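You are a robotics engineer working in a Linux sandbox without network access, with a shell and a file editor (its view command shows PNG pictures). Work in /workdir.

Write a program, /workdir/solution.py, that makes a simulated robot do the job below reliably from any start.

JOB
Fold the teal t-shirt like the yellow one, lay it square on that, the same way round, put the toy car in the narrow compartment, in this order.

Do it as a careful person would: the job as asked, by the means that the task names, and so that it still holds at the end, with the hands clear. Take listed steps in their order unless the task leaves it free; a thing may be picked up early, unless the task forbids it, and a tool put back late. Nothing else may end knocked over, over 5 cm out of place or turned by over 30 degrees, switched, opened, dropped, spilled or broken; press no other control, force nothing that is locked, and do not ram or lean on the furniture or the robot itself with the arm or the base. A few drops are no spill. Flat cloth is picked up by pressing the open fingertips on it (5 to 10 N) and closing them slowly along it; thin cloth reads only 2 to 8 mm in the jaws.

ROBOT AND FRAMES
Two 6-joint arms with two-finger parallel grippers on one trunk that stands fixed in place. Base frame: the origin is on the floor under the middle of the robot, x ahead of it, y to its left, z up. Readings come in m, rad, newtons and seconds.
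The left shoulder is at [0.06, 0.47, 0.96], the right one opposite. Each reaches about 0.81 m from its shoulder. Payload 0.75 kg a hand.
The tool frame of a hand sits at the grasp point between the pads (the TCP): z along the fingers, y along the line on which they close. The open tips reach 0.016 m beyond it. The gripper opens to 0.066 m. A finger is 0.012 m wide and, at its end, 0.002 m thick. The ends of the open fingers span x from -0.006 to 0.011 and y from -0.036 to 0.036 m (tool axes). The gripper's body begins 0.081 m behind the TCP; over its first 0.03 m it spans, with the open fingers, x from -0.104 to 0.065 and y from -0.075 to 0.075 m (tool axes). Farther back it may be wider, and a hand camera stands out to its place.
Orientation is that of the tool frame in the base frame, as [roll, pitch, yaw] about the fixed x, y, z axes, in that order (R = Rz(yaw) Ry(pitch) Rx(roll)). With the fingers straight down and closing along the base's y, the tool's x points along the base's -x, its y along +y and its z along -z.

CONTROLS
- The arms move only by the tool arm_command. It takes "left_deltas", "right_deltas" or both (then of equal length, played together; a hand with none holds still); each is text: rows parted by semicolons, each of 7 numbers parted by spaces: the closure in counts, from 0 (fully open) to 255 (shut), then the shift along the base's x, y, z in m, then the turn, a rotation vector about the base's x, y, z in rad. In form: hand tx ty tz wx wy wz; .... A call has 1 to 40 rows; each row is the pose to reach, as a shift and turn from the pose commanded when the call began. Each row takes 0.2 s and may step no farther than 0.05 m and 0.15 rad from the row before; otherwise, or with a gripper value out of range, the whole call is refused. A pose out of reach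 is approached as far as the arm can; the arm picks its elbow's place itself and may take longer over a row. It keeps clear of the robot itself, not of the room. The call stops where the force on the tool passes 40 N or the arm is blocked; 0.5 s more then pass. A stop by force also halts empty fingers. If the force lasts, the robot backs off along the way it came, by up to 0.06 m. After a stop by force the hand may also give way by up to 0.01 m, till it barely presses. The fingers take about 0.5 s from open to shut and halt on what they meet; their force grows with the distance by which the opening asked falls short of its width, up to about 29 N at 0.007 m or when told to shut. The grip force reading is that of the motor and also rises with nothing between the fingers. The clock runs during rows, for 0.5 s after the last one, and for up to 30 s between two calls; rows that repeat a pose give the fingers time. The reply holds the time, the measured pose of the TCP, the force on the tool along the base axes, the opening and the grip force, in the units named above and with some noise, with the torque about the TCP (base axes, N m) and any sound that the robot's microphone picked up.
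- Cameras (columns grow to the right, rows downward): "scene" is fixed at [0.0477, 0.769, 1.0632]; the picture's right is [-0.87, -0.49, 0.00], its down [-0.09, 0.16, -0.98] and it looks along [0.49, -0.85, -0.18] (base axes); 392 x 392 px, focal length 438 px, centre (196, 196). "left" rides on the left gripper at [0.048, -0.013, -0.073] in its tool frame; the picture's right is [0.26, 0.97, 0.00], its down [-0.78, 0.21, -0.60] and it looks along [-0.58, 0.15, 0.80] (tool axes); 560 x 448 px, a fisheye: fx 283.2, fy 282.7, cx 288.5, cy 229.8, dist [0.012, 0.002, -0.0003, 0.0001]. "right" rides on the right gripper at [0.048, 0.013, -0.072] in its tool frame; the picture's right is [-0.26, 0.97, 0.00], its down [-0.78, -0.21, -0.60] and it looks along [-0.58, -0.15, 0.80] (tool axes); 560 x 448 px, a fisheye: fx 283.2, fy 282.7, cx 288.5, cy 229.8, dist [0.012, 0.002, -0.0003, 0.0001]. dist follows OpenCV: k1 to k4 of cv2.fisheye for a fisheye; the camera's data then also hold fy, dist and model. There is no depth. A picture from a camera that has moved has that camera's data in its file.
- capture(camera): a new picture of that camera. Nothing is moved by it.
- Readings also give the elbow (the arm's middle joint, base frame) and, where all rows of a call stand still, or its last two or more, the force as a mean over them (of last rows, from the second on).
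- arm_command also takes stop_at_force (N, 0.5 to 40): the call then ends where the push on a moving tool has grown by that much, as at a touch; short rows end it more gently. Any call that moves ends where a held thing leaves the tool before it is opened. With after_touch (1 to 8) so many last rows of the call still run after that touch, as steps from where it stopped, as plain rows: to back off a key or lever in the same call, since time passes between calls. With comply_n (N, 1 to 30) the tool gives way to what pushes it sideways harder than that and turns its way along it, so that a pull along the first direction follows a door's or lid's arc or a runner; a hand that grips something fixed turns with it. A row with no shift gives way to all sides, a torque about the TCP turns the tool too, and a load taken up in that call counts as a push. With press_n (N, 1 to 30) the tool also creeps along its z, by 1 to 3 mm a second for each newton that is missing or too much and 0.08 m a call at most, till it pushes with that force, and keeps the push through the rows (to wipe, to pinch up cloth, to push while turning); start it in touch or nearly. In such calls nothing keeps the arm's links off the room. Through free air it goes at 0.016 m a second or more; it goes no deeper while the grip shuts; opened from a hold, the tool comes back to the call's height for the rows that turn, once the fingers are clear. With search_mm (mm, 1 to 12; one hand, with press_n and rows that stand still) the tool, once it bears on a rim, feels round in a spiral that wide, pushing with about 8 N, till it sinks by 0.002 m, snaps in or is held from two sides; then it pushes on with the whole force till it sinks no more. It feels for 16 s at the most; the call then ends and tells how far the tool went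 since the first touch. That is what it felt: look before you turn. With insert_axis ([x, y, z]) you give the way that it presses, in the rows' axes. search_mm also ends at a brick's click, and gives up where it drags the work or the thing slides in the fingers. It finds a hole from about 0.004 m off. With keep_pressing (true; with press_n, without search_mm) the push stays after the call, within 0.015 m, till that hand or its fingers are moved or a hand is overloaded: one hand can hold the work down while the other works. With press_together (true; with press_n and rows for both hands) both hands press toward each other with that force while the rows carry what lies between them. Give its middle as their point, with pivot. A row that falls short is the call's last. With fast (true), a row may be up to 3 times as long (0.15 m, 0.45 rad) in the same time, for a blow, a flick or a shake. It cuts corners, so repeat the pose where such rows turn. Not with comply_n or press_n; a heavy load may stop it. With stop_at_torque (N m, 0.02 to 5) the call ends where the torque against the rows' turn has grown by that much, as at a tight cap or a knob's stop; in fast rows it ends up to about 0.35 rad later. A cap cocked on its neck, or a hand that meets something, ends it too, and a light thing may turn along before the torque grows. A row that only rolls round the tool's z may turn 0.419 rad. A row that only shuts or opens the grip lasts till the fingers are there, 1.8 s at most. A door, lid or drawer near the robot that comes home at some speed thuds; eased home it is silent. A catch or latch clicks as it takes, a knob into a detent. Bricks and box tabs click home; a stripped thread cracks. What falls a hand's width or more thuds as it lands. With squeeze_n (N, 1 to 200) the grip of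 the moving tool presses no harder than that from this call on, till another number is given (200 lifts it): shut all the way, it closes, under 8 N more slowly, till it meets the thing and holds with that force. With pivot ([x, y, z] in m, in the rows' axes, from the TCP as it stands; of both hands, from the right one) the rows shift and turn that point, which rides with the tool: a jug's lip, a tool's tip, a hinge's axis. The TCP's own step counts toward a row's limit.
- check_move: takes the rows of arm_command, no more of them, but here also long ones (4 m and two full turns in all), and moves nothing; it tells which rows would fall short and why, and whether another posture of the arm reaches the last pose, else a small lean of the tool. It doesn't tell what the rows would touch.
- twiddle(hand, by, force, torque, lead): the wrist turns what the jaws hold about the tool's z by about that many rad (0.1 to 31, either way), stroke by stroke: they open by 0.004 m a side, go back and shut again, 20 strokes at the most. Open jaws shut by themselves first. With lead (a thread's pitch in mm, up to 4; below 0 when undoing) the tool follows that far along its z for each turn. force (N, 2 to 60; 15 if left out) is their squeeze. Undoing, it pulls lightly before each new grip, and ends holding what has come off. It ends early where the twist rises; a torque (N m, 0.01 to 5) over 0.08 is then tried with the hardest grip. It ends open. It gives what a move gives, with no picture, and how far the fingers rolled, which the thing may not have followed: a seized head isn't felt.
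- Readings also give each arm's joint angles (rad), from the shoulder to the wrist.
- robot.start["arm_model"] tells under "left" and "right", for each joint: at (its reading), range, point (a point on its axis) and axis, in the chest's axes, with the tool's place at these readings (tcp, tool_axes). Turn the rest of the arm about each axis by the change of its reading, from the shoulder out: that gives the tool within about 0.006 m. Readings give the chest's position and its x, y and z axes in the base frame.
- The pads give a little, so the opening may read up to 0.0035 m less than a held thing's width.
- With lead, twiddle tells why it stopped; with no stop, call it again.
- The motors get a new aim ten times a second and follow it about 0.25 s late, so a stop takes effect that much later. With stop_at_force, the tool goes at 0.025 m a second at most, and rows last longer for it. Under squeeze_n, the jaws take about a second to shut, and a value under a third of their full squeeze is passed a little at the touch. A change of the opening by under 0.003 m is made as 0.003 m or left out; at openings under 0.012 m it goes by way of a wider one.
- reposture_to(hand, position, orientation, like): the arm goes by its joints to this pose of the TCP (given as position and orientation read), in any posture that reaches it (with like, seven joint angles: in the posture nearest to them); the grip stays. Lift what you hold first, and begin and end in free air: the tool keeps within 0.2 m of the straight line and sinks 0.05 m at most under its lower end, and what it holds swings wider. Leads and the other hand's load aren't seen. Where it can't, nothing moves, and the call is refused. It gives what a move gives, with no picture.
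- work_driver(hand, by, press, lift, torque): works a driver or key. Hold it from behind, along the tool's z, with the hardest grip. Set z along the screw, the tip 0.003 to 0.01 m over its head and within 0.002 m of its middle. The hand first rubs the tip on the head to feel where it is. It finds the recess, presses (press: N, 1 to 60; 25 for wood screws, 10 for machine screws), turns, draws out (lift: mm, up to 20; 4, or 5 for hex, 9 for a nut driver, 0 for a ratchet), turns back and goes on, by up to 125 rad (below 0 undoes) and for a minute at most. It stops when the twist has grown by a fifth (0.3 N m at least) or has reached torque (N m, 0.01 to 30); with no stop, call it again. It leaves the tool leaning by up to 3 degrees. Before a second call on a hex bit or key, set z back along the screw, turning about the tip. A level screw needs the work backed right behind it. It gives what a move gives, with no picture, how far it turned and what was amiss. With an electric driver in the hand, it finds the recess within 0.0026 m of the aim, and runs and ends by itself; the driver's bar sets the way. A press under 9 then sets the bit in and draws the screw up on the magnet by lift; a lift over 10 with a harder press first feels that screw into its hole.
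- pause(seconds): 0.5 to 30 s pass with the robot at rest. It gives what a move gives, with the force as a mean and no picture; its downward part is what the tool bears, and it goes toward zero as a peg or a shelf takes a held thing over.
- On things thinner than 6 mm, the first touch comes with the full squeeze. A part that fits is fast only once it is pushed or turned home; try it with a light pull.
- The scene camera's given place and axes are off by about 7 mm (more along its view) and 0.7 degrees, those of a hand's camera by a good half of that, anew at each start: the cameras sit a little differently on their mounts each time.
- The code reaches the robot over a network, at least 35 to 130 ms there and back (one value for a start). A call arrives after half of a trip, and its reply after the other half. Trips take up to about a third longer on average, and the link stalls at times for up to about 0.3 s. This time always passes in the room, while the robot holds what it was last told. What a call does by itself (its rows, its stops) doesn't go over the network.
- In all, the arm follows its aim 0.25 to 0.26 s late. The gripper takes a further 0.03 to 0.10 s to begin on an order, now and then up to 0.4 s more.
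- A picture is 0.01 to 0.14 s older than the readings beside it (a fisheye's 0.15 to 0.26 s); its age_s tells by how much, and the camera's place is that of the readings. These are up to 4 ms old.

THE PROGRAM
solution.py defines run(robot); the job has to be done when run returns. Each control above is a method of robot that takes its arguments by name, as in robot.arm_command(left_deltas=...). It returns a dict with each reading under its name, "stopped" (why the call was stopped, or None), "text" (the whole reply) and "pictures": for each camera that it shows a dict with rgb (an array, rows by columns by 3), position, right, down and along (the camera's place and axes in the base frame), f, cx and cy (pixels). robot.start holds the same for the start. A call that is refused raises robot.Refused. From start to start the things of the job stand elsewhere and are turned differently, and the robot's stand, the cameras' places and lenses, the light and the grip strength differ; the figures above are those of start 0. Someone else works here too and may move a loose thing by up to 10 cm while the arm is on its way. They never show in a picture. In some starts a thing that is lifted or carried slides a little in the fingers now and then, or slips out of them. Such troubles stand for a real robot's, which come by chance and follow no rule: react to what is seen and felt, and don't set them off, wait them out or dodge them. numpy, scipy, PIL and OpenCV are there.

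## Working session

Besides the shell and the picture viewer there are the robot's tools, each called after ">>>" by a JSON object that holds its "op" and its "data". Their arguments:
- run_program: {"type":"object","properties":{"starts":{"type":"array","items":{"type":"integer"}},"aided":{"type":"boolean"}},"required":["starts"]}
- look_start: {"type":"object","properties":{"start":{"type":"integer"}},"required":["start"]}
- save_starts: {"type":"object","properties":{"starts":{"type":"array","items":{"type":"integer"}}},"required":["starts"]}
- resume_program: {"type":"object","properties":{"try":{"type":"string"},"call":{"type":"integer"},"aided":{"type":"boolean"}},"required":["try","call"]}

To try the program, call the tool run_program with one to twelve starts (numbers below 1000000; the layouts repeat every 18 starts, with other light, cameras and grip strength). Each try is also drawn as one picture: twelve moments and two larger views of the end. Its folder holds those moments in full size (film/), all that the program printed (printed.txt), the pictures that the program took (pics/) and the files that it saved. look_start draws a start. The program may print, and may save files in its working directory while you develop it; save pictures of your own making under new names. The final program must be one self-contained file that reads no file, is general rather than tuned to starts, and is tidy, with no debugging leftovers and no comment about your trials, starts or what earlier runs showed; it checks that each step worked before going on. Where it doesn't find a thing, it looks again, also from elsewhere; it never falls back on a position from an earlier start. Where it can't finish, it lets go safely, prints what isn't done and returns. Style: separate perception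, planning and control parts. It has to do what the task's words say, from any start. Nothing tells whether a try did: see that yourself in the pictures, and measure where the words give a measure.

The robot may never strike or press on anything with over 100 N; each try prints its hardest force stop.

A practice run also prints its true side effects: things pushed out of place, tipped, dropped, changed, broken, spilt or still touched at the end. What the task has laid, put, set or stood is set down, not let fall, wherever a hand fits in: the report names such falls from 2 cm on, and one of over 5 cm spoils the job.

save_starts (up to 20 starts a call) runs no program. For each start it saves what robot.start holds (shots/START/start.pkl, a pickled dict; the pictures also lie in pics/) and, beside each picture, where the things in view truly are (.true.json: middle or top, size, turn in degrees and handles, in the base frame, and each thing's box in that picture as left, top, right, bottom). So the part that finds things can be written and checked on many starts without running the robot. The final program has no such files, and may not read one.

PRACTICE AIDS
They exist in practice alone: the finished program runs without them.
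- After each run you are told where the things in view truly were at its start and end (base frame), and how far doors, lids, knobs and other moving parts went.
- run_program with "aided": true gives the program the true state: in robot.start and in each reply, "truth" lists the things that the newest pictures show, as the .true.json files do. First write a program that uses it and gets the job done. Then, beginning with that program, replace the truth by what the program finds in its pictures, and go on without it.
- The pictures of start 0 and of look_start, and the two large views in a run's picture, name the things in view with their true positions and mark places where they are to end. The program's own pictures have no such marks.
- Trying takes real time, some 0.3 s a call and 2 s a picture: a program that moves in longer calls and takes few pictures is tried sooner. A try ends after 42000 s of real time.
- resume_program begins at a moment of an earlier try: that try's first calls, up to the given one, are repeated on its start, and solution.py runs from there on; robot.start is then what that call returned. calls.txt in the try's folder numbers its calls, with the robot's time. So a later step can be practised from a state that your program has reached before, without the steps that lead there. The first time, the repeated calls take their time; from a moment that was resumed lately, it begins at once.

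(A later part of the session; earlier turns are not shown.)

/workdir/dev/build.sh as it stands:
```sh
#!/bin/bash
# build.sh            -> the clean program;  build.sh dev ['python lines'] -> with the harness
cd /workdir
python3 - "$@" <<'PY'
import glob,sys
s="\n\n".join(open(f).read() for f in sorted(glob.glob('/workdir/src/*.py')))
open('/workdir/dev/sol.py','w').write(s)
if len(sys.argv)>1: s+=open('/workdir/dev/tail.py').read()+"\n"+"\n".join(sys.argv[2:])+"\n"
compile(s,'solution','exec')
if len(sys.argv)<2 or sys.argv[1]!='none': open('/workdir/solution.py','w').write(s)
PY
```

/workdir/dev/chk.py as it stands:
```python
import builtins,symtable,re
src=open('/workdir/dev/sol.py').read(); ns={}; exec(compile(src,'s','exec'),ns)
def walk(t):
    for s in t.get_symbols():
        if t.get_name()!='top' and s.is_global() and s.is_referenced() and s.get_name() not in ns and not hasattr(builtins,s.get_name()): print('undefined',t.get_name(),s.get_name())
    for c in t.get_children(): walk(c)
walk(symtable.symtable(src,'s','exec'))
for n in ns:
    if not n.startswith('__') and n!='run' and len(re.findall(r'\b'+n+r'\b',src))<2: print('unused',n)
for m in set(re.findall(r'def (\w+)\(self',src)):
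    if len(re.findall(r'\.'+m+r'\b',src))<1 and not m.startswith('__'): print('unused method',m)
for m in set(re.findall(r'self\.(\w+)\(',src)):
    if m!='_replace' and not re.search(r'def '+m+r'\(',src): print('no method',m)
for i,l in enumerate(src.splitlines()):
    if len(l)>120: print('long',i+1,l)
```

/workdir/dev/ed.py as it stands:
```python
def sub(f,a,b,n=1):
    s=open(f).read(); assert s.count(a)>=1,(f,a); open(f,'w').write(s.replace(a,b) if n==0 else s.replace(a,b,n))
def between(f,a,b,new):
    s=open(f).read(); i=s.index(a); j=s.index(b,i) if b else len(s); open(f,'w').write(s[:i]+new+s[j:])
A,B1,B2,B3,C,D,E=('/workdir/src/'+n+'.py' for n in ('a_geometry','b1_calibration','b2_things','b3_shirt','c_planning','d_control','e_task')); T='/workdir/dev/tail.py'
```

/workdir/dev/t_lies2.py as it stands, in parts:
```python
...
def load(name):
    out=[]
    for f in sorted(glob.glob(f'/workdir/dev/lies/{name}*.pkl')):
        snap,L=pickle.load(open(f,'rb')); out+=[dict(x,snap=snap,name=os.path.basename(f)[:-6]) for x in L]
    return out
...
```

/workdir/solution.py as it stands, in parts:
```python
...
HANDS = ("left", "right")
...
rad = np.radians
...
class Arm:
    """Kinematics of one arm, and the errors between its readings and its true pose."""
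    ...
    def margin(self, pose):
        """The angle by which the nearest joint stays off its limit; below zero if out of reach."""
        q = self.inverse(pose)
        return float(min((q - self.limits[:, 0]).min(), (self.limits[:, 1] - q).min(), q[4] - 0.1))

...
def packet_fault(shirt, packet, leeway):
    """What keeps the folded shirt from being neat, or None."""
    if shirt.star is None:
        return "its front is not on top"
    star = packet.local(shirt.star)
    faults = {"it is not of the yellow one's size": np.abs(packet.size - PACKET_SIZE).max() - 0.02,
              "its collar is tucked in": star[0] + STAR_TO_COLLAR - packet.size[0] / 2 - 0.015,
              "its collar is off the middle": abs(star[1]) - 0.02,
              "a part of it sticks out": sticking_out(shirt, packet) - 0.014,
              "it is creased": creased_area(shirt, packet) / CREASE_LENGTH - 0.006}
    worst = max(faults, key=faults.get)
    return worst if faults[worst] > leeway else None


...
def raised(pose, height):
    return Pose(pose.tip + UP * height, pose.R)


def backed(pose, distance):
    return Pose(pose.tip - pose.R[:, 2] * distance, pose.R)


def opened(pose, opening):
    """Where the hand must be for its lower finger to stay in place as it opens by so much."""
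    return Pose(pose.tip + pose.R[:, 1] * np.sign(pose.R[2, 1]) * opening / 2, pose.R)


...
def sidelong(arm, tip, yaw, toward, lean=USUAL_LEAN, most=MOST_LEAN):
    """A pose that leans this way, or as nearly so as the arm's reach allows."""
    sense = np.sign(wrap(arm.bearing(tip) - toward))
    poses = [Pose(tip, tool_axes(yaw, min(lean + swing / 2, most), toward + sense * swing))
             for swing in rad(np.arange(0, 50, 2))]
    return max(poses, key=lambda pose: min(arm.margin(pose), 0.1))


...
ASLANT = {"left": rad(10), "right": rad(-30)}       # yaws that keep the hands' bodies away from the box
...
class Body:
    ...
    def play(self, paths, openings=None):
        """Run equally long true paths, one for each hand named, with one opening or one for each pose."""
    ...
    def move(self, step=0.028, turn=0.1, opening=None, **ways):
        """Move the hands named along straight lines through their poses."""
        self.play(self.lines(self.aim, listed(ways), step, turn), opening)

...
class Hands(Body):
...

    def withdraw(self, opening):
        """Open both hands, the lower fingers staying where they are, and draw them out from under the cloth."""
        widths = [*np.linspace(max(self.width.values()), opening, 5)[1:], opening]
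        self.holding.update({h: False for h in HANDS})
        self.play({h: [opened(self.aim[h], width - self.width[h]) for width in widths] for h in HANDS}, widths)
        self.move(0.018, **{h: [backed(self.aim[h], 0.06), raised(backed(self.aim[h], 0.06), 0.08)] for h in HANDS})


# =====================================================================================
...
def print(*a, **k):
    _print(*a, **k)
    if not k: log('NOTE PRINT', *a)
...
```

```bash
cd /workdir; cat src/a_geometry.py
```

```text
"""Fold the teal t-shirt, lay it on the yellow one and put the toy car in the narrow compartment."""
import itertools
import re
from collections import namedtuple

import cv2
import numpy as np
from scipy import ndimage
from scipy.optimize import least_squares, minimize
from scipy.spatial import cKDTree
from scipy.spatial.transform import Rotation

# =====================================================================================
# Geometry
# =====================================================================================

HANDS = ("left", "right")
TABLE_Z = 0.74
TIP = 0.016                     # the fingertips lie this far beyond the TCP
FULL_OPENING = 0.066
UP = np.array([0.0, 0.0, 1.0])
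FINGERS_DOWN = np.diag([-1.0, 1.0, -1.0])
rad = np.radians

Pose = namedtuple("Pose", "tip R")      # the point between the fingertips and the tool's axes


class Failure(Exception):
    """A step that could not be done."""


def unit(v):
    v = np.asarray(v, float)
    return v / max(np.linalg.norm(v), 1e-12)


def rot(w):
    return cv2.Rodrigues(np.asarray(w, float).reshape(3, 1))[0]


def rotvec(R):
    return Rotation.from_matrix(R).as_rotvec()


def nearest_rotation(M):
    u, _, v = np.linalg.svd(M)
    return u @ v


def wrap(angle):
    return (angle + np.pi) % (2 * np.pi) - np.pi


def heading(v):
    return float(np.arctan2(v[1], v[0]))


def along(angle):
    return np.array([np.cos(angle), np.sin(angle)])


def perp(v):
    return np.array([-v[1], v[0]])


def dist(a, b):
    return float(np.linalg.norm(np.asarray(a, float) - b))


def above(xy, height):
    return np.array([xy[0], xy[1], TABLE_Z + height])


def tool_axes(yaw, lean=0.0, toward=None):
    """Fingers down with the camera facing `yaw`, the tips then swung by `lean` to `toward`."""
    toward = yaw if toward is None else toward
    return rot(lean * np.array([np.sin(toward), -np.cos(toward), 0.0])) @ rot(UP * yaw) @ FINGERS_DOWN


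def between(a, b, t):
    return Pose(a.tip + t * (b.tip - a.tip), rot(t * rotvec(b.R @ a.R.T)) @ a.R)


class Arm:
    """Kinematics of one arm, and the errors between its readings and its true pose."""

    LINK_MASSES = (0.8, 0.8, 0.9)

    def __init__(self, model, chest):
        real = [0, 1, 3, 4, 5, 6]
        self.q0 = np.array(model["at"])[real]
        self.limits = np.array(model["range"])[real]
        self.points = np.array(model["point"])[real] + chest
        self.axes = np.array([unit(a) for a in np.array(model["axis"])[real]])
        self.p0 = np.array(model["tcp"]) + chest
        self.R0 = nearest_rotation(np.array(model["tool_axes"]).T)
        self.shoulder = self.points[1]
        upper = self.points[2] - self.points[1]
        self.lengths = (np.linalg.norm(upper), dist(self.points[4], self.points[2]),
                        dist(self.p0, self.points[4]))
        self.sign = np.sign(self.axes[0, 2])
        self.bend = np.arctan2(upper[:2] @ along(self.sign * self.q0[0]), upper[2]) - self.q0[1]
        self.limits[2, 0] = self.bend + 0.1
        self.errors = np.zeros(18)      # joint offsets, joint sags, camera turn, camera shift

    def frames(self, q):
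        """Points on the joints' axes, these axes, and the TCP's place and axes."""
        R, t, points, axes = np.eye(3), np.zeros(3), [], []
        for point, axis, angle in zip(self.points, self.axes, q - self.q0):
            points.append(R @ point + t)
            axes.append(R @ axis)
            turn = rot(axis * angle)
            t, R = R @ (point - turn @ point) + t, R @ turn
        return np.array(points), np.array(axes), R @ self.p0 + t, R @ self.R0

    def forward(self, q):
        p, R = self.frames(q)[2:]
        return Pose(p + TIP * R[:, 2], R)

    def inverse(self, pose):
        """The joint angles for a pose; those of the stretched arm if it lies too far."""
        l1, l2, l3 = self.lengths
        z = pose.R[:, 2]
        wrist = pose.tip - (l3 + TIP) * z - self.shoulder
        swing, reach = heading(wrist), np.clip(np.linalg.norm(wrist), abs(l1 - l2) + 1e-6, l1 + l2 - 1e-6)
        upper = (np.arctan2(np.hypot(*wrist[:2]), wrist[2])
                 - np.arccos((l1 ** 2 + reach ** 2 - l2 ** 2) / (2 * l1 * reach)))
        lower = upper + np.pi - np.arccos((l1 ** 2 + l2 ** 2 - reach ** 2) / (2 * l1 * l2))
        side = np.append(perp(along(swing)), 0.0)
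        forearm = np.append(along(swing) * np.sin(lower), np.cos(lower))
        hinge = unit(np.cross(forearm, z))
        return np.array([
            self.sign * swing, upper - self.bend, lower - upper + self.bend,
            self.sign * np.arctan2(np.cross(side, hinge) @ forearm, side @ hinge),
            np.arccos(np.clip(forearm @ z, -1, 1)),
            self.sign * np.arctan2(np.cross(hinge, pose.R[:, 1]) @ z, hinge @ pose.R[:, 1])])

    def margin(self, pose):
        """The angle by which the nearest joint stays off its limit; below zero if out of reach."""
        q = self.inverse(pose)
        return float(min((q - self.limits[:, 0]).min(), (self.limits[:, 1] - q).min(), q[4] - 0.1))

    def gravity_torque(self, q):
        points, axes, _, R = self.frames(q)
        centres = [(points[1] + points[2]) / 2, (points[2] + points[4]) / 2, points[4] + 0.09 * R[:, 2]]
        torque = np.zeros(6)
        for centre, mass, last in zip(centres, self.LINK_MASSES, (1, 2, 5)):
            moments = np.cross(centre - points[:last + 1], -9.81 * mass * UP)
            torque[:last + 1] += (moments * axes[:last + 1]).sum(1)
        return torque

    def joint_error(self, q):
        return self.errors[:6] + self.errors[6:12] * self.gravity_torque(q)

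    def true_pose(self, read):
        q = self.inverse(read)
        return self.forward(q + self.joint_error(q))

    def bearing(self, point):
        return heading(np.asarray(point)[:2] - self.shoulder[:2])

    def radius(self, point):
        return np.linalg.norm(np.asarray(point)[..., :2] - self.shoulder[:2], axis=-1)


class Camera:
    """A picture with the place and the lens of its camera."""

    def __init__(self, picture):
        self.rgb = picture["rgb"]
        self.p = np.array(picture["position"], float)
        self.R = nearest_rotation(np.array([picture["right"], picture["down"], picture["along"]]).T)
        self.focal = np.array([picture["f"], picture.get("fy", picture["f"])])
        self.centre = np.array([picture["cx"], picture["cy"]])
        self.k = np.array(picture["dist"]) if "dist" in picture else None

    def stretch(self, angle):
        a2 = angle * angle
        return 1 + a2 * (self.k[0] + a2 * (self.k[1] + a2 * (self.k[2] + a2 * self.k[3])))

    def project(self, points):
        local = (np.asarray(points, float) - self.p) @ self.R
        if self.k is None:
            return local[..., :2] / np.maximum(local[..., 2:], 1e-6) * self.focal + self.centre
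        off_axis = np.hypot(local[..., 0], local[..., 1])
        angle = np.arctan2(off_axis, local[..., 2])
        scale = angle * self.stretch(angle) / np.maximum(off_axis, 1e-9)
        return local[..., :2] * scale[..., None] * self.focal + self.centre

    def own_rays(self, pixels):
        m = (np.asarray(pixels, float) - self.centre) / self.focal
        bent = np.maximum(np.linalg.norm(m, axis=-1), 1e-9)
        angle = np.arctan(bent)
        if self.k is not None:
            for _ in range(6):
                angle = bent / self.stretch(angle)
        return np.concatenate([m * (np.sin(angle) / bent)[..., None], np.cos(angle)[..., None]], -1)

    def rays(self, pixels):
        return self.own_rays(pixels) @ self.R.T

    def on_plane(self, pixels, z):
        d = self.rays(pixels)
        return self.p + d * ((z - self.p[2]) / d[..., 2])[..., None]
```

```bash
cd /workdir/runs; for d in 07[0-7]_* 06[0-9]_*; do [ -f $d/log.txt ] && grep -H -B2 " lay_on_pile left" $d/log.txt | grep " left " | sed -E 's/\/log.txt.*\) / /; s/eR=\[[^]]*\]//' | cut -c1-170; done | tail -70; grep -h "NOTE STOP" 0[5-7]*/log.txt | cut -c1-110 | wc -l
```

```text
061_start112 move left tip=[ 0.4441 -0.1619  0.8003] e=[ 0.6  1.4 -5.6]  w=0.0072 m=0.07 F=[-16.7, 20.3, 4.6]
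061_start112 lay_on_pile left tip=[ 0.4487 -0.1669  0.8063] e=[ 0.4  2.9 -7.7]  w=0.0304 m=0.02 F=[-20.6, 25.9, 3.0]
061_start113 move left tip=[ 0.435  -0.1663  0.8036] e=[-4.6 -3.1 -2.4]  w=0.005 m=0.10 F=[3.1, -7.7, 4.5]
061_start113 lay_on_pile left tip=[ 0.4403 -0.1709  0.8087] e=[-2.5  0.5 -6.2]  w=0.0304 m=0.06 F=[-12.2, 25.8, 3.9]
061_start114 move left tip=[ 0.4439 -0.1749  0.8102] e=[ 0.3 -0.8  4.2]  w=0.0068 m=0.00 F=[7.1, -8.1, 2.7]
061_start114 lay_on_pile left tip=[ 0.4527 -0.1853  0.877 ] e=[ 4.1 -4.9 62.7]  w=0.0302 m=-0.10 F=[-10.6, 11.3, -1.0]
061_start115 move left tip=[ 0.4396 -0.1626  0.8024] e=[-3.7 -0.2 -3.6]  w=0.0076 m=0.08 F=[2.7, -5.4, 4.0]
061_start115 lay_on_pile left tip=[ 0.4457 -0.1685  0.8066] e=[-2.5  0.2 -7.3]  w=0.0297 m=0.04 F=[-19.2, 27.9, 4.4]
061_start116 move left tip=[ 0.433  -0.1717  0.8036] e=[-2.9 -1.4 -2.4]  w=0.0052 m=0.06 F=[4.5, -7.9, 3.7]
061_start116 lay_on_pile left tip=[ 0.4403 -0.1776  0.8208] e=[-0.9 -0.5  5.9]  w=0.0302 m=0.01 F=[-19.4, 25.5, 2.8]
061_start117 move left tip=[ 0.4389 -0.1707  0.8026] e=[-3.1 -1.9 -3.4]  w=0.006 m=0.07 F=[-1.6, -0.1, 5.1]
061_start117 lay_on_pile left tip=[ 0.4425 -0.1772  0.8119] e=[-2.1 -0.5 -2.7]  w=0.0302 m=0.02 F=[-10.0, 26.3, 5.1]
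061_start118 move left tip=[ 0.441  -0.1612  0.8047] e=[-6.1 -2.7 -1.3]  w=0.0044 m=0.10 F=[2.9, -5.5, 5.0]
061_start118 lay_on_pile left tip=[ 0.446  -0.1677  0.8078] e=[-4.6 -0.8 -7.2]  w=0.0296 m=0.05 F=[-14.9, 26.3, 3.9]
061_start119 move left tip=[ 0.4688 -0.1357  0.8007] e=[-2.7 -1.1 -5.3]  w=0.0065 m=0.10 F=[12.5, -17.3, -0.9]
061_start119 lay_on_pile left tip=[ 0.4731 -0.1413  0.8059] e=[-2.8  0.8 -7.9]  w=0.0302 m=0.05 F=[-18.7, 25.7, 2.8]
061_start120 move left tip=[ 0.4368 -0.173   0.8028] e=[-3.3 -1.7 -3.1]  w=0.0043 m=0.04 F=[-8.1, 9.8, 6.2]
061_start120 lay_on_pile left tip=[ 0.4471 -0.1835  0.8455] e=[ 1.4 -5.1 30.4]  w=0.0296 m=-0.03 F=[-17.7, 21.5, 2.5]
061_start121 move left tip=[ 0.4311 -0.1769  0.8045] e=[-2.8 -1.8 -1.5]  w=0.0072 m=0.05 F=[4.1, -5.0, 6.7]
061_start121 lay_on_pile left tip=[ 0.4404 -0.1855  0.8407] e=[ 1.5 -4.2 26.6]  w=0.0297 m=-0.01 F=[-9.8, 12.8, 8.5]
061_start122 move left tip=[ 0.4331 -0.155   0.8006] e=[-3.5 -0.  -5.4]  w=0.0063 m=0.10 F=[-10.1, 16.5, 6.1]
061_start122 lay_on_pile left tip=[ 0.4383 -0.1626  0.8074] e=[-3.2 -0.2 -6.4]  w=0.03 m=0.04 F=[-15.7, 24.8, 2.9]
062_start123 move left tip=[ 0.4372 -0.1611  0.7991] e=[-5.8 -0.4 -6.9]  w=0.007 m=0.10 F=[6.1, -12.2, 1.7]
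062_start123 lay_on_pile left tip=[ 0.4404 -0.1674  0.8068] e=[-5.7  0.8 -7.3]  w=0.0299 m=0.06 F=[-13.3, 27.1, 3.9]
062_start124 move left tip=[ 0.448  -0.1603  0.8025] e=[-4.2 -1.6 -3.5]  w=0.0077 m=0.11 F=[3.6, -6.3, 3.5]
062_start124 lay_on_pile left tip=[ 0.452  -0.1659  0.8069] e=[-2.   0.4 -7. ]  w=0.0298 m=0.07 F=[-14.1, 25.0, 3.6]
062_start125 move left tip=[ 0.4398 -0.178   0.8091] e=[-2.2 -3.   3.2]  w=0.0078 m=0.01 F=[-7.5, 15.4, 4.4]
062_start125 lay_on_pile left tip=[ 0.4487 -0.1909  0.8661] e=[ 3.9 -8.7 52.2]  w=0.03 m=-0.06 F=[-2.5, 5.5, 0.3]
062_start126 move left tip=[ 0.4434 -0.1745  0.8018] e=[-2.2 -1.  -4.2]  w=0.0077 m=0.02 F=[-6.8, 16.9, 7.0]
062_start126 lay_on_pile left tip=[ 0.4496 -0.1898  0.8651] e=[ 1.4 -9.  51.1]  w=0.0299 m=-0.05 F=[-12.0, 30.4, 5.3]
062_start127 move left tip=[ 0.4482 -0.1722  0.8014] e=[-4.2 -1.5 -4.6]  w=0.007 m=0.04 F=[2.9, -7.7, 3.7]
062_start127 lay_on_pile left tip=[ 0.4526 -0.1814  0.8252] e=[-2.  -3.1 11. ]  w=0.03 m=-0.02 F=[-10.2, 22.3, 0.2]
062_start128 move left tip=[ 0.4363 -0.1604  0.7935] e=[ -3.   -1.  -12.5]  w=0.0073 m=0.10 F=[14.1, -26.2, 1.4]
062_start128 lay_on_pile left tip=[ 0.4403 -0.166   0.8055] e=[-2.7  0.8 -8.3]  w=0.0301 m=0.06 F=[-16.7, 29.5, 3.8]
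062_start129 move left tip=[ 0.4624 -0.1423  0.801 ] e=[-2.5 -0.3 -5. ]  w=0.0095 m=0.10 F=[-7.3, 10.3, 6.2]
062_start129 lay_on_pile left tip=[ 0.4665 -0.1481  0.805 ] e=[-1.7  0.7 -7.9]  w=0.0301 m=0.06 F=[-17.4, 26.5, 3.6]
062_start130 move left tip=[ 0.429  -0.1737  0.7995] e=[-3.4  0.9 -6.5]  w=0.0074 m=0.05 F=[-1.6, 3.4, 4.1]
062_start130 lay_on_pile left tip=[ 0.4325 -0.1818  0.8171] e=[-2.8  0.1  3. ]  w=0.0298 m=-0.00 F=[-12.3, 26.3, 2.9]
062_start131 move left tip=[ 0.4423 -0.1638  0.805 ] e=[-2.7 -2.6 -1. ]  w=0.0072 m=0.10 F=[5.4, -8.4, 3.4]
062_start131 lay_on_pile left tip=[ 0.4447 -0.1698  0.8077] e=[-2.9 -1.  -6.4]  w=0.0304 m=0.07 F=[-13.1, 21.7, 4.0]
062_start132 move left tip=[ 0.429  -0.1693  0.8026] e=[-4.1 -2.6 -3.5]  w=0.0061 m=0.10 F=[3.6, -8.6, 4.5]
062_start132 lay_on_pile left tip=[ 0.432  -0.1749  0.8073] e=[-4.2 -0.4 -7.2]  w=0.0295 m=0.05 F=[-12.3, 26.4, 4.2]
062_start133 move left tip=[ 0.4404 -0.1605  0.7953] e=[ -2.    1.5 -10.7]  w=0.0072 m=0.10 F=[13.9, -25.5, -2.0]
062_start133 lay_on_pile left tip=[ 0.4434 -0.1687  0.8072] e=[-1.5  1.1 -6.8]  w=0.03 m=0.07 F=[-14.6, 29.8, 3.7]
062_start133 move left tip=[ 0.4496 -0.168   0.8021] e=[-3.8 -1.3 -3.8]  w=0.0096 m=0.04 F=[1.7, -3.6, 4.6]
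062_start133 lay_on_pile left tip=[ 0.455  -0.1756  0.8219] e=[-0.8 -2.2  8.6]  w=0.03 m=-0.01 F=[-5.7, 13.2, 2.8]
062_start134 move left tip=[ 0.4335 -0.1734  0.804 ] e=[-4.3 -3.  -2. ]  w=0.0068 m=0.09 F=[3.4, -6.5, 2.9]
062_start134 lay_on_pile left tip=[ 0.4367 -0.1774  0.8059] e=[-3.3  0.7 -8.4]  w=0.0299 m=0.05 F=[-13.6, 29.1, 3.9]
063_start133 lay_on_pile left tip=[0.4952 0.1761 0.7475] e=[ 1.2 -1.5  1.1]  w=0.008 m=0.48 F=[12.2, -7.4, -1.6]
063_start133 move left tip=[ 0.4451 -0.1679  0.8038] e=[-1.9 -0.7 -2.2]  w=0.0072 m=0.08 F=[4.4, -6.4, 6.0]
063_start133 lay_on_pile left tip=[ 0.4473 -0.1741  0.8073] e=[-1.8  0.7 -6.8]  w=0.03 m=0.04 F=[-6.0, 15.6, 3.5]
064_start133 lay_on_pile left tip=[0.4948 0.1761 0.7474] e=[ 0.8 -1.5  1.1]  w=0.0084 m=0.48 F=[5.8, -5.3, -0.6]
064_start133 move left tip=[ 0.4433 -0.1686  0.8027] e=[-3.1 -1.3 -3.3]  w=0.0076 m=0.08 F=[4.2, -7.3, 4.7]
064_start133 lay_on_pile left tip=[ 0.4462 -0.1737  0.8067] e=[-2.2  1.1 -7.4]  w=0.03 m=0.04 F=[-11.6, 29.2, 4.5]
065_start133 lay_on_pile left tip=[0.4933 0.1727 0.7482] e=[-0.8 -4.9  1.8]  w=0.0088 m=0.48 F=[11.9, -9.8, -2.4]
065_start133 move left tip=[ 0.441  -0.1722  0.8031] e=[-5.  -1.7 -2.9]  w=0.008 m=0.06 F=[2.9, -9.9, 4.0]
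065_start133 lay_on_pile left tip=[ 0.4449 -0.1774  0.8068] e=[-3.2  0.6 -7.1]  w=0.0296 m=0.02 F=[-11.9, 29.5, 5.9]
066_start133 lay_on_pile left tip=[0.496  0.1761 0.7475] e=[ 1.9 -1.5  1. ]  w=0.008 m=0.48 F=[12.3, -7.9, -1.9]
066_start133 move left tip=[ 0.4451 -0.1676  0.802 ] e=[-2.5 -0.1 -4. ]  w=0.0072 m=0.08 F=[2.5, -4.0, 5.0]
066_start133 lay_on_pile left tip=[ 0.4476 -0.1739  0.8066] e=[-2.   1.2 -7.6]  w=0.0296 m=0.04 F=[-12.1, 28.5, 4.5]
067_start133 move left tip=[0.5004 0.1583 0.7596] e=[ 2.   5.1 -2.1]  w=0.066 m=0.49 F=[-11.2, 8.2, 6.9]
067_start133 lay_on_pile left tip=[0.4916 0.1733 0.7458] e=[-2.3 -4.  -0.6]  w=0.008 m=0.48 F=[3.7, -8.3, -0.8]
067_start133 move left tip=[ 0.437  -0.1616  0.7988] e=[-5.5 -1.4 -7.2]  w=0.0064 m=0.11 F=[8.7, -16.5, 1.0]
067_start133 lay_on_pile left tip=[ 0.4404 -0.1691  0.8073] e=[-4.8 -0.9 -6.9]  w=0.03 m=0.06 F=[-14.6, 30.1, 3.9]
068_start133 move left tip=[0.5002 0.1565 0.7598] e=[ 1.5  3.5 -2. ]  w=0.066 m=0.50 F=[-12.7, 9.9, 8.2]
068_start133 lay_on_pile left tip=[0.4924 0.1732 0.7471] e=[-1.6 -3.9  0.7]  w=0.0096 m=0.48 F=[3.8, -7.1, 0.3]
068_start133 move left tip=[ 0.4409 -0.168   0.8035] e=[-3.3 -1.  -2.5]  w=0.008 m=0.09 F=[2.3, -7.6, 5.4]
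068_start133 lay_on_pile left tip=[ 0.4438 -0.1728  0.8061] e=[-2.4  1.5 -7.8]  w=0.0304 m=0.05 F=[-11.4, 28.6, 4.9]
069_start133 move left tip=[ 0.44   -0.1647  0.8011] e=[-3.8 -1.6 -4.8]  w=0.008 m=0.10 F=[2.7, -7.7, 3.9]
069_start133 lay_on_pile left tip=[ 0.4436 -0.1694  0.8063] e=[-2.5  1.1 -7.5]  w=0.03 m=0.06 F=[-13.7, 29.7, 3.7]
270
```

```bash
cd /workdir/dev; python3 - <<'E'
from ed import *
between(D,'    def withdraw(self, opening):',None,'''    def withdraw(self, opening):
        """Open both hands while the lower fingers slide back, and draw these out from under the cloth."""
        widths = np.append(np.linspace(max(self.width.values()), opening, 5)[1:], opening)
        self.holding.update({h: False for h in HANDS})
        self.play({h: [backed(opened(self.aim[h], more), more / 2) for more in widths - self.width[h]] for h in HANDS},
                  widths)
        self.move(0.018, **{h: [backed(self.aim[h], 0.05), raised(backed(self.aim[h], 0.05), 0.08)] for h in HANDS})
''')
sub(B3,'abs(star[1]) - 0.02,','abs(star[1]) - 0.023,')
E
./build.sh; python3 chk.py; python3 - <<'E'
from h import *
import pickle,glob
st=pickle.load(open(glob.glob('/workdir/shots/*/start.pkl')[0],'rb'))
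arms={h:Arm(st['arm_model'][h],np.array(st['chest position'])) for h in HANDS}
for tip in ([0.4646,-0.1622,0.806],[0.4436,-0.1741,0.806],[0.4435,-0.1633,0.806]):
    yaw=rad(19)+ASLANT['left']; p=sidelong(arms['left'],np.array(tip),yaw,yaw-np.pi/2,most=rad(53))
    print([round(arms['left'].margin(q),3) for q in (p,opened(p,0.022),backed(opened(p,0.022),0.011),backed(opened(p,0.022),0.061),raised(backed(opened(p,0.022),0.061),0.08))])
E
tail -12 /workdir/solution.py; wc /workdir/solution.py; cat dry.py | head -30
```

```text
[0.018, -0.049, 0.047, 0.3, 0.392]
[0.012, -0.066, 0.039, 0.296, 0.384]
[0.084, 0.043, 0.111, 0.338, 0.433]
        hands.release([hand], max(hands.width[hand] + 0.006, 0.04), 0.14)

    def tidy_up(self):
        self.put_box_back()
        self.hands.rest()


def run(robot):
    job = Job(robot)
    job.work(job.survey)
    job.work(job.tidy_up, 3)
    print("Not done: " + ", ".join(job.undone) if job.undone else "The job is done.")
  2036  11592 100840 /workdir/solution.py
"""kinematic dry run stub"""
```

```bash
cd /workdir; cp -r src dev/src078; ls runs | sed 's/.*start//' | sort -n | uniq | tail -5; grep -n -i -E "truth|open\(|pickle|debug|trial|start [0-9]" solution.py
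```

```text
207
208
209
210
211
```

>>> {"op": "run_program", "data": {"starts": [212,213,214,215,216,217,218,219,220,221,222,223]}}

```text
start 212: the program ran to its end; ended at 434 s after 252 calls; force stops 0; side effects: none; picture: runs/078_start212/film.png
truly, at the start (base frame, m): teal t-shirt middle [0.465, 0.269, 0.762], its own corners (two of the hem, then the upper outer ends) [[0.381, 0.292, 0.742], [0.432, 0.192, 0.741], [0.492, 0.185, 0.741], [0.391, 0.365, 0.741]], the middle of its top edge [0.522, 0.246, 0.742], 25% lying open; toy car middle [0.348, -0.358, 0.759], turned -56.0 degrees; narrow compartment top [0.505, -0.282, 0.77], turned -99.0 degrees; pink gift box middle [0.625, -0.302, 0.774], turned -99.0 degrees; folded yellow t-shirt middle [0.657, -0.306, 0.774], turned -99.0 degrees
truly, at the end (base frame, m): teal t-shirt middle [0.656, -0.297, 0.798], its own corners (two of the hem, then the upper outer ends) [[0.73, -0.275, 0.798], [0.723, -0.322, 0.79], [0.682, -0.256, 0.808], [0.638, -0.269, 0.795]], the middle of its top edge [0.749, -0.312, 0.787], 27% lying open; toy car middle [0.503, -0.277, 0.789], turned -99.0 degrees; narrow compartment top [0.503, -0.282, 0.77], turned -99.0 degrees; small glue bottle middle [0.385, -0.52, 0.793], turned -90.0 degrees; spare roller sleeve middle [0.463, -0.495, 0.77], turned 90.0 degrees; pink gift box middle [0.623, -0.3, 0.774], turned -99.0 degrees; spare roller sleeve middle [0.463, -0.558, 0.77], turned 90.0 degrees; round paste brush middle [0.296, -0.554, 0.757], turned 0.0 degrees; small glue bottle middle [0.385, -0.592, 0.793], turned -70.0 degrees; folded yellow t-shirt middle [0.657, -0.303, 0.774], turned -98.0 degrees; folded white t-shirt middle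 [0.656, -0.304, 0.754], turned -98.0 degrees
The job is done.

start 213: the program ran to its end; ended at 470 s after 263 calls; force stops 0; side effects: none; picture: runs/078_start213/film.png
truly, at the start (base frame, m): teal t-shirt middle [0.411, 0.293, 0.762], its own corners (two of the hem, then the upper outer ends) [[0.327, 0.271, 0.742], [0.42, 0.21, 0.741], [0.475, 0.234, 0.741], [0.299, 0.34, 0.741]], the middle of its top edge [0.471, 0.302, 0.742], 26% lying open; toy car middle [0.338, -0.162, 0.759], turned -149.0 degrees; narrow compartment top [0.496, -0.21, 0.77], turned -106.0 degrees; pink gift box middle [0.613, -0.245, 0.774], turned -106.0 degrees
truly, at the end (base frame, m): teal t-shirt middle [0.636, -0.252, 0.798], its own corners (two of the hem, then the upper outer ends) [[0.705, -0.25, 0.798], [0.709, -0.266, 0.795], [0.664, -0.234, 0.806], [0.63, -0.235, 0.797]], the middle of its top edge [0.725, -0.294, 0.789], 28% lying open; toy car middle [0.492, -0.209, 0.789], turned -106.0 degrees; narrow compartment top [0.493, -0.211, 0.77], turned -106.0 degrees; small glue bottle middle [0.385, -0.52, 0.793], turned -90.0 degrees; spare roller sleeve middle [0.463, -0.495, 0.77], turned 90.0 degrees; pink gift box middle [0.61, -0.244, 0.774], turned -106.0 degrees; folded yellow t-shirt middle [0.643, -0.253, 0.774], turned -106.0 degrees; round paste brush middle [0.296, -0.554, 0.757], turned 0.0 degrees; spare roller sleeve middle [0.463, -0.558, 0.77], turned 90.0 degrees; small glue bottle middle [0.385, -0.592, 0.793], turned -70.0 degrees; folded white t-shirt middle [0.641, -0.254, 0.754], turned -106.0 degrees
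The job is done.

start 214: the program ran to its end; ended at 571 s after 346 calls; force stops 0; side effects: none; picture: runs/078_start214/film.png
truly, at the start (base frame, m): teal t-shirt middle [0.464, 0.357, 0.762], its own corners (two of the hem, then the upper outer ends) [[0.38, 0.38, 0.742], [0.43, 0.28, 0.741], [0.49, 0.273, 0.741], [0.391, 0.453, 0.741]], the middle of its top edge [0.521, 0.334, 0.742], 26% lying open; toy car middle [0.401, -0.311, 0.759], turned 64.0 degrees; narrow compartment top [0.312, -0.104, 0.77], turned -90.0 degrees; pink gift box middle [0.434, -0.104, 0.774], turned -90.0 degrees; folded yellow t-shirt middle [0.467, -0.103, 0.774], turned -90.0 degrees; folded white t-shirt middle [0.467, -0.104, 0.754], turned -90.0 degrees; spare roller sleeve middle [0.463, -0.395, 0.77], turned 90.0 degrees; small glue bottle middle [0.385, -0.42, 0.793], turned -90.0 degrees; pink lid middle [0.765, 0.39, 0.765], turned 2.0 degrees; round paste brush middle [0.296, -0.454, 0.757], turned 0.0 degrees
truly, at the end (base frame, m): teal t-shirt middle [0.457, -0.102, 0.798], its own corners (two of the hem, then the upper outer ends) [[0.523, -0.094, 0.795], [0.518, -0.122, 0.791], [0.471, -0.069, 0.798], [0.459, -0.093, 0.792]], the middle of its top edge [0.563, -0.111, 0.79], 29% lying open; toy car middle [0.31, -0.103, 0.789], turned 85.0 degrees; narrow compartment top [0.312, -0.105, 0.77], turned -92.0 degrees; small glue bottle middle [0.385, -0.42, 0.793], turned -90.0 degrees; spare roller sleeve middle [0.463, -0.395, 0.77], turned 90.0 degrees; small glue bottle middle [0.385, -0.492, 0.793], turned -70.0 degrees; spare roller sleeve middle [0.463, -0.458, 0.77], turned 90.0 degrees; round paste brush middle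 [0.296, -0.454, 0.757], turned 0.0 degrees; folded yellow t-shirt middle [0.466, -0.108, 0.774], turned -92.0 degrees; pink gift box middle [0.434, -0.108, 0.774], turned -92.0 degrees; folded white t-shirt middle [0.467, -0.109, 0.754], turned -92.0 degrees; spare roller sleeve middle [0.463, -0.521, 0.77], turned 90.0 degrees; red nozzle cap middle [0.355, -0.56, 0.751], turned 90.0 degrees; red nozzle cap middle [0.4, -0.56, 0.751], turned 90.0 degrees; spare roller sleeve middle [0.463, -0.584, 0.77], turned 90.0 degrees
Trouble in stow_car: the left hand lost its hold
Trouble in stow_car: the thing was not caught by its body
The job is done.

start 215: the program ran to its end; ended at 720 s after 393 calls; force stops 0; side effects: none; picture: runs/078_start215/film.png
truly, at the start (base frame, m): teal t-shirt middle [0.487, 0.161, 0.762], its own corners (two of the hem, then the upper outer ends) [[0.401, 0.156, 0.742], [0.48, 0.077, 0.741], [0.539, 0.09, 0.741], [0.387, 0.228, 0.741]], the middle of its top edge [0.548, 0.157, 0.742], 25% lying open; toy car middle [0.38, -0.346, 0.759], turned -87.0 degrees; narrow compartment top [0.488, -0.366, 0.77], turned -83.0 degrees; pink gift box middle [0.609, -0.352, 0.774], turned -83.0 degrees; folded yellow t-shirt middle [0.641, -0.347, 0.774], turned -83.0 degrees; folded white t-shirt middle [0.642, -0.345, 0.754], turned -83.0 degrees; spare roller sleeve middle [0.513, -0.645, 0.77], turned 90.0 degrees; small glue bottle middle [0.435, -0.67, 0.793], turned -90.0 degrees; spare roller sleeve middle [0.513, -0.708, 0.77], turned 90.0 degrees; round paste brush middle [0.346, -0.704, 0.757], turned 0.0 degrees; small glue bottle middle [0.435, -0.742, 0.793], turned -70.0 degrees
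truly, at the end (base frame, m): teal t-shirt middle [0.626, -0.333, 0.798], its own corners (two of the hem, then the upper outer ends) [[0.681, -0.283, 0.796], [0.701, -0.333, 0.791], [0.615, -0.326, 0.806], [0.611, -0.314, 0.809]], the middle of its top edge [0.728, -0.313, 0.786], 28% lying open; toy car middle [0.483, -0.367, 0.789], turned -82.0 degrees; narrow compartment top [0.485, -0.364, 0.77], turned -82.0 degrees; pink gift box middle [0.605, -0.347, 0.774], turned -82.0 degrees; folded yellow t-shirt middle [0.64, -0.341, 0.774], turned -82.0 degrees; folded white t-shirt middle [0.64, -0.339, 0.754], turned -82.0 degrees
The shirt is folded anew: its lower half has slid aside
The job is done.

start 216: the program ran to its end; ended at 461 s after 239 calls; force stops 0; side effects: none; picture: runs/078_start216/film.png
truly, at the start (base frame, m): teal t-shirt middle [0.573, 0.34, 0.762], its own corners (two of the hem, then the upper outer ends) [[0.488, 0.322, 0.742], [0.578, 0.256, 0.741], [0.635, 0.278, 0.741], [0.464, 0.392, 0.741]], the middle of its top edge [0.634, 0.346, 0.742], 26% lying open; toy car middle [0.475, -0.253, 0.759], turned 115.0 degrees; narrow compartment top [0.601, -0.318, 0.77], turned -82.0 degrees
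truly, at the end (base frame, m): teal t-shirt middle [0.748, -0.29, 0.798], its own corners (two of the hem, then the upper outer ends) [[0.812, -0.254, 0.797], [0.798, -0.298, 0.792], [0.746, -0.284, 0.797], [0.737, -0.261, 0.794]], the middle of its top edge [0.853, -0.273, 0.785], 30% lying open; toy car middle [0.598, -0.314, 0.789], turned 97.0 degrees; narrow compartment top [0.6, -0.315, 0.77], turned -82.0 degrees; small glue bottle middle [0.485, -0.52, 0.793], turned -90.0 degrees; round paste brush middle [0.396, -0.554, 0.757], turned 0.0 degrees; spare roller sleeve middle [0.563, -0.495, 0.77], turned 90.0 degrees; small glue bottle middle [0.485, -0.592, 0.793], turned -70.0 degrees; pink gift box middle [0.72, -0.299, 0.774], turned -82.0 degrees
The job is done.

start 217: the program ran to its end; ended at 443 s after 247 calls; force stops 0; side effects: none; picture: runs/078_start217/film.png
truly, at the start (base frame, m): teal t-shirt middle [0.519, 0.275, 0.762], its own corners (two of the hem, then the upper outer ends) [[0.433, 0.266, 0.742], [0.516, 0.191, 0.741], [0.574, 0.207, 0.741], [0.415, 0.337, 0.741]], the middle of its top edge [0.58, 0.275, 0.742], 26% lying open; toy car middle [0.458, -0.415, 0.759], turned 60.0 degrees; narrow compartment top [0.62, -0.337, 0.77], turned -63.0 degrees; small glue bottle middle [0.485, -0.52, 0.793], turned -90.0 degrees; pink gift box middle [0.728, -0.281, 0.774], turned -63.0 degrees; spare roller sleeve middle [0.563, -0.495, 0.77], turned 90.0 degrees; round paste brush middle [0.396, -0.554, 0.757], turned 0.0 degrees
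truly, at the end (base frame, m): teal t-shirt middle [0.753, -0.26, 0.798], its own corners (two of the hem, then the upper outer ends) [[0.798, -0.213, 0.793], [0.804, -0.26, 0.793], [0.763, -0.246, 0.793], [0.716, -0.233, 0.794]], the middle of its top edge [0.842, -0.205, 0.785], 30% lying open; toy car middle [0.618, -0.331, 0.789], turned 118.0 degrees; narrow compartment top [0.62, -0.336, 0.77], turned -62.0 degrees; small glue bottle middle [0.485, -0.52, 0.793], turned -90.0 degrees; round paste brush middle [0.396, -0.554, 0.757], turned 0.0 degrees; spare roller sleeve middle [0.563, -0.495, 0.77], turned 90.0 degrees; small glue bottle middle [0.485, -0.592, 0.793], turned -70.0 degrees
The job is done.

start 218: the program ran to its end; ended at 474 s after 274 calls; force stops 0; side effects: none; picture: runs/078_start218/film.png
truly, at the start (base frame, m): teal t-shirt middle [0.472, 0.385, 0.762], its own corners (two of the hem, then the upper outer ends) [[0.386, 0.389, 0.742], [0.456, 0.302, 0.741], [0.516, 0.308, 0.741], [0.38, 0.463, 0.741]], the middle of its top edge [0.533, 0.375, 0.742], 25% lying open; toy car middle [0.421, -0.144, 0.759], turned -91.0 degrees; narrow compartment top [0.505, -0.285, 0.77], turned -92.0 degrees; pink gift box middle [0.627, -0.289, 0.774], turned -92.0 degrees; folded yellow t-shirt middle [0.659, -0.289, 0.774], turned -92.0 degrees; folded white t-shirt middle [0.66, -0.29, 0.754], turned -92.0 degrees; small glue bottle middle [0.435, -0.47, 0.793], turned -90.0 degrees; spare roller sleeve middle [0.513, -0.445, 0.77], turned 90.0 degrees
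truly, at the end (base frame, m): teal t-shirt middle [0.649, -0.269, 0.798], its own corners (two of the hem, then the upper outer ends) [[0.714, -0.241, 0.795], [0.709, -0.264, 0.791], [0.655, -0.24, 0.811], [0.635, -0.243, 0.801]], the middle of its top edge [0.752, -0.263, 0.786], 28% lying open; toy car middle [0.502, -0.279, 0.789], turned -91.0 degrees; narrow compartment top [0.503, -0.282, 0.77], turned -90.0 degrees; small glue bottle middle [0.435, -0.47, 0.793], turned -90.0 degrees; spare roller sleeve middle [0.513, -0.445, 0.77], turned 90.0 degrees; round paste brush middle [0.346, -0.504, 0.757], turned 0.0 degrees; pink gift box middle [0.625, -0.282, 0.774], turned -90.0 degrees; small glue bottle middle [0.435, -0.542, 0.793], turned -70.0 degrees; spare roller sleeve middle [0.513, -0.508, 0.77], turned 90.0 degrees; folded yellow t-shirt middle [0.659, -0.282, 0.774], turned -90.0 degrees; spare roller sleeve middle [0.513, -0.571, 0.77], turned 90.0 degrees; folded white t-shirt middle [0.659, -0.283, 0.754], turned -90.0 degrees
The job is done.

start 219: the program ran to its end; ended at 435 s after 237 calls; force stops 0; side effects: none; picture: runs/078_start219/film.png
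truly, at the start (base frame, m): teal t-shirt middle [0.517, 0.339, 0.762], its own corners (two of the hem, then the upper outer ends) [[0.431, 0.33, 0.742], [0.514, 0.255, 0.741], [0.572, 0.27, 0.741], [0.414, 0.402, 0.741]], the middle of its top edge [0.578, 0.338, 0.742], 25% lying open; toy car middle [0.376, -0.192, 0.759], turned 142.0 degrees; narrow compartment top [0.493, -0.311, 0.77], turned -75.0 degrees; pink gift box middle [0.611, -0.281, 0.774], turned -75.0 degrees; folded yellow t-shirt middle [0.643, -0.271, 0.774], turned -75.0 degrees; folded white t-shirt middle [0.642, -0.269, 0.754], turned -75.0 degrees
truly, at the end (base frame, m): teal t-shirt middle [0.635, -0.274, 0.8], its own corners (two of the hem, then the upper outer ends) [[0.689, -0.215, 0.797], [0.702, -0.268, 0.789], [0.628, -0.288, 0.807], [0.626, -0.264, 0.797]], the middle of its top edge [0.723, -0.227, 0.789], 28% lying open; toy car middle [0.486, -0.309, 0.789], turned 105.0 degrees; narrow compartment top [0.489, -0.312, 0.77], turned -75.0 degrees; pink gift box middle [0.606, -0.279, 0.774], turned -75.0 degrees; small glue bottle middle [0.385, -0.52, 0.793], turned -90.0 degrees; spare roller sleeve middle [0.463, -0.495, 0.77], turned 90.0 degrees; folded yellow t-shirt middle [0.639, -0.269, 0.774], turned -75.0 degrees; spare roller sleeve middle [0.463, -0.558, 0.77], turned 90.0 degrees; round paste brush middle [0.296, -0.554, 0.757], turned 0.0 degrees; small glue bottle middle [0.385, -0.592, 0.793], turned -70.0 degrees; folded white t-shirt middle [0.639, -0.267, 0.754], turned -75.0 degrees
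The job is done.

start 220: the program ran to its end; ended at 488 s after 282 calls; force stops 0; side effects: none; picture: runs/078_start220/film.png
truly, at the start (base frame, m): teal t-shirt middle [0.495, 0.339, 0.762], its own corners (two of the hem, then the upper outer ends) [[0.414, 0.369, 0.742], [0.454, 0.265, 0.741], [0.514, 0.253, 0.741], [0.431, 0.441, 0.741]], the middle of its top edge [0.55, 0.311, 0.742], 26% lying open; toy car middle [0.389, -0.154, 0.759], turned 9.0 degrees; narrow compartment top [0.587, -0.272, 0.77], turned -77.0 degrees
truly, at the end (base frame, m): teal t-shirt middle [0.722, -0.232, 0.799], its own corners (two of the hem, then the upper outer ends) [[0.762, -0.177, 0.792], [0.775, -0.238, 0.791], [0.722, -0.225, 0.795], [0.7, -0.206, 0.798]], the middle of its top edge [0.824, -0.197, 0.786], 31% lying open; toy car middle [0.578, -0.269, 0.789], turned 103.0 degrees; narrow compartment top [0.582, -0.272, 0.77], turned -77.0 degrees; small glue bottle middle [0.485, -0.52, 0.793], turned -90.0 degrees; round paste brush middle [0.396, -0.554, 0.757], turned 0.0 degrees; spare roller sleeve middle [0.563, -0.495, 0.77], turned 90.0 degrees; pink gift box middle [0.701, -0.243, 0.774], turned -77.0 degrees; small glue bottle middle [0.485, -0.592, 0.793], turned -70.0 degrees
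Trouble in lay_on_pile: the thing was not caught by its body
The job is done.

start 221: the program ran to its end; ended at 504 s after 298 calls; force stops 0; side effects: none; picture: runs/078_start221/film.png
truly, at the start (base frame, m): teal t-shirt middle [0.473, 0.407, 0.762], its own corners (two of the hem, then the upper outer ends) [[0.391, 0.378, 0.742], [0.49, 0.324, 0.741], [0.543, 0.352, 0.741], [0.358, 0.444, 0.741]], the middle of its top edge [0.533, 0.42, 0.742], 25% lying open; toy car middle [0.296, -0.196, 0.759], turned -85.0 degrees; narrow compartment top [0.411, -0.063, 0.77], turned -106.0 degrees; pink gift box middle [0.529, -0.096, 0.774], turned -106.0 degrees; folded yellow t-shirt middle [0.56, -0.104, 0.774], turned -106.0 degrees; folded white t-shirt middle [0.558, -0.105, 0.754], turned -106.0 degrees
truly, at the end (base frame, m): teal t-shirt middle [0.552, -0.098, 0.799], its own corners (two of the hem, then the upper outer ends) [[0.623, -0.096, 0.803], [0.615, -0.127, 0.791], [0.579, -0.07, 0.808], [0.551, -0.065, 0.794]], the middle of its top edge [0.65, -0.127, 0.789], 27% lying open; toy car middle [0.406, -0.072, 0.789], turned -105.0 degrees; narrow compartment top [0.411, -0.063, 0.77], turned -106.0 degrees; small glue bottle middle [0.385, -0.42, 0.793], turned -90.0 degrees; spare roller sleeve middle [0.463, -0.395, 0.77], turned 90.0 degrees; small glue bottle middle [0.385, -0.492, 0.793], turned -70.0 degrees; spare roller sleeve middle [0.463, -0.458, 0.77], turned 90.0 degrees; round paste brush middle [0.296, -0.454, 0.757], turned 0.0 degrees; spare roller sleeve middle [0.463, -0.521, 0.77], turned 90.0 degrees; pink gift box middle [0.528, -0.097, 0.774], turned -106.0 degrees; folded yellow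 t-shirt middle [0.559, -0.105, 0.774], turned -106.0 degrees; red nozzle cap middle [0.355, -0.56, 0.751], turned 90.0 degrees; red nozzle cap middle [0.4, -0.56, 0.751], turned 90.0 degrees; folded white t-shirt middle [0.556, -0.107, 0.754], turned -106.0 degrees; spare roller sleeve middle [0.463, -0.584, 0.77], turned 90.0 degrees
The job is done.

start 222: the program ran to its end; ended at 408 s after 234 calls; force stops 0; side effects: none; picture: runs/078_start222/film.png
truly, at the start (base frame, m): teal t-shirt middle [0.428, 0.164, 0.762], its own corners (two of the hem, then the upper outer ends) [[0.342, 0.157, 0.742], [0.422, 0.08, 0.741], [0.481, 0.094, 0.741], [0.327, 0.23, 0.741]], the middle of its top edge [0.489, 0.161, 0.742], 25% lying open; toy car middle [0.308, -0.358, 0.759], turned -95.0 degrees; narrow compartment top [0.441, -0.321, 0.77], turned -107.0 degrees; pink gift box middle [0.558, -0.356, 0.774], turned -107.0 degrees; folded yellow t-shirt middle [0.59, -0.364, 0.774], turned -107.0 degrees; folded white t-shirt middle [0.587, -0.365, 0.754], turned -107.0 degrees
truly, at the end (base frame, m): teal t-shirt middle [0.573, -0.365, 0.799], its own corners (two of the hem, then the upper outer ends) [[0.636, -0.364, 0.795], [0.602, -0.399, 0.799], [0.595, -0.345, 0.807], [0.566, -0.354, 0.792]], the middle of its top edge [0.679, -0.393, 0.786], 30% lying open; toy car middle [0.434, -0.319, 0.789], turned -107.0 degrees; narrow compartment top [0.437, -0.319, 0.77], turned -106.0 degrees; pink gift box middle [0.554, -0.353, 0.774], turned -106.0 degrees; folded yellow t-shirt middle [0.587, -0.361, 0.774], turned -106.0 degrees; folded white t-shirt middle [0.585, -0.362, 0.754], turned -106.0 degrees; small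 glue bottle middle [0.385, -0.62, 0.793], turned -90.0 degrees; spare roller sleeve middle [0.463, -0.595, 0.77], turned 90.0 degrees
The job is done.

start 223: the program ran to its end; ended at 466 s after 270 calls; force stops 1, the hardest at 40 N; side effects: none; picture: runs/078_start223/film.png
truly, at the start (base frame, m): teal t-shirt middle [0.474, 0.234, 0.762], its own corners (two of the hem, then the upper outer ends) [[0.391, 0.258, 0.742], [0.439, 0.157, 0.741], [0.499, 0.149, 0.741], [0.403, 0.331, 0.741]], the middle of its top edge [0.531, 0.21, 0.742], 26% lying open; toy car middle [0.397, -0.285, 0.759], turned 3.0 degrees; narrow compartment top [0.535, -0.376, 0.77], turned -96.0 degrees
truly, at the end (base frame, m): teal t-shirt middle [0.682, -0.386, 0.798], its own corners (two of the hem, then the upper outer ends) [[0.754, -0.351, 0.793], [0.736, -0.398, 0.793], [0.706, -0.359, 0.805], [0.691, -0.368, 0.79]], the middle of its top edge [0.783, -0.403, 0.786], 28% lying open; toy car middle [0.527, -0.374, 0.789], turned 84.0 degrees; narrow compartment top [0.53, -0.376, 0.77], turned -96.0 degrees; pink gift box middle [0.651, -0.388, 0.774], turned -96.0 degrees; small glue bottle middle [0.435, -0.57, 0.793], turned -90.0 degrees; spare roller sleeve middle [0.513, -0.545, 0.77], turned 90.0 degrees; round paste brush middle [0.346, -0.604, 0.757], turned 0.0 degrees
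Trouble in fold_across: an arm is held up: stopped in row 5 (left hand): the force on the tool passed its limit at 40 N (the readings are from after the stop); the commanded pose is now the measured one
The job is done.
```

>>> {"op": "save_starts", "data": {"starts": [212,213,214,215,216,217,218,219,220,221,222,223]}}

```text
shots/212: start.pkl, pics/000_scene.true.json, pics/000_right.true.json, pics/000_left.true.json
shots/213: start.pkl, pics/000_scene.true.json, pics/000_right.true.json, pics/000_left.true.json
shots/214: start.pkl, pics/000_scene.true.json, pics/000_right.true.json, pics/000_left.true.json
shots/215: start.pkl, pics/000_scene.true.json, pics/000_right.true.json, pics/000_left.true.json
shots/216: start.pkl, pics/000_scene.true.json, pics/000_right.true.json, pics/000_left.true.json
shots/217: start.pkl, pics/000_scene.true.json, pics/000_right.true.json, pics/000_left.true.json
shots/218: start.pkl, pics/000_scene.true.json, pics/000_right.true.json, pics/000_left.true.json
shots/219: start.pkl, pics/000_scene.true.json, pics/000_right.true.json, pics/000_left.true.json
shots/220: start.pkl, pics/000_scene.true.json, pics/000_right.true.json, pics/000_left.true.json
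shots/221: start.pkl, pics/000_scene.true.json, pics/000_right.true.json, pics/000_left.true.json
shots/222: start.pkl, pics/000_scene.true.json, pics/000_right.true.json, pics/000_left.true.json
shots/223: start.pkl, pics/000_scene.true.json, pics/000_right.true.json, pics/000_left.true.json
```

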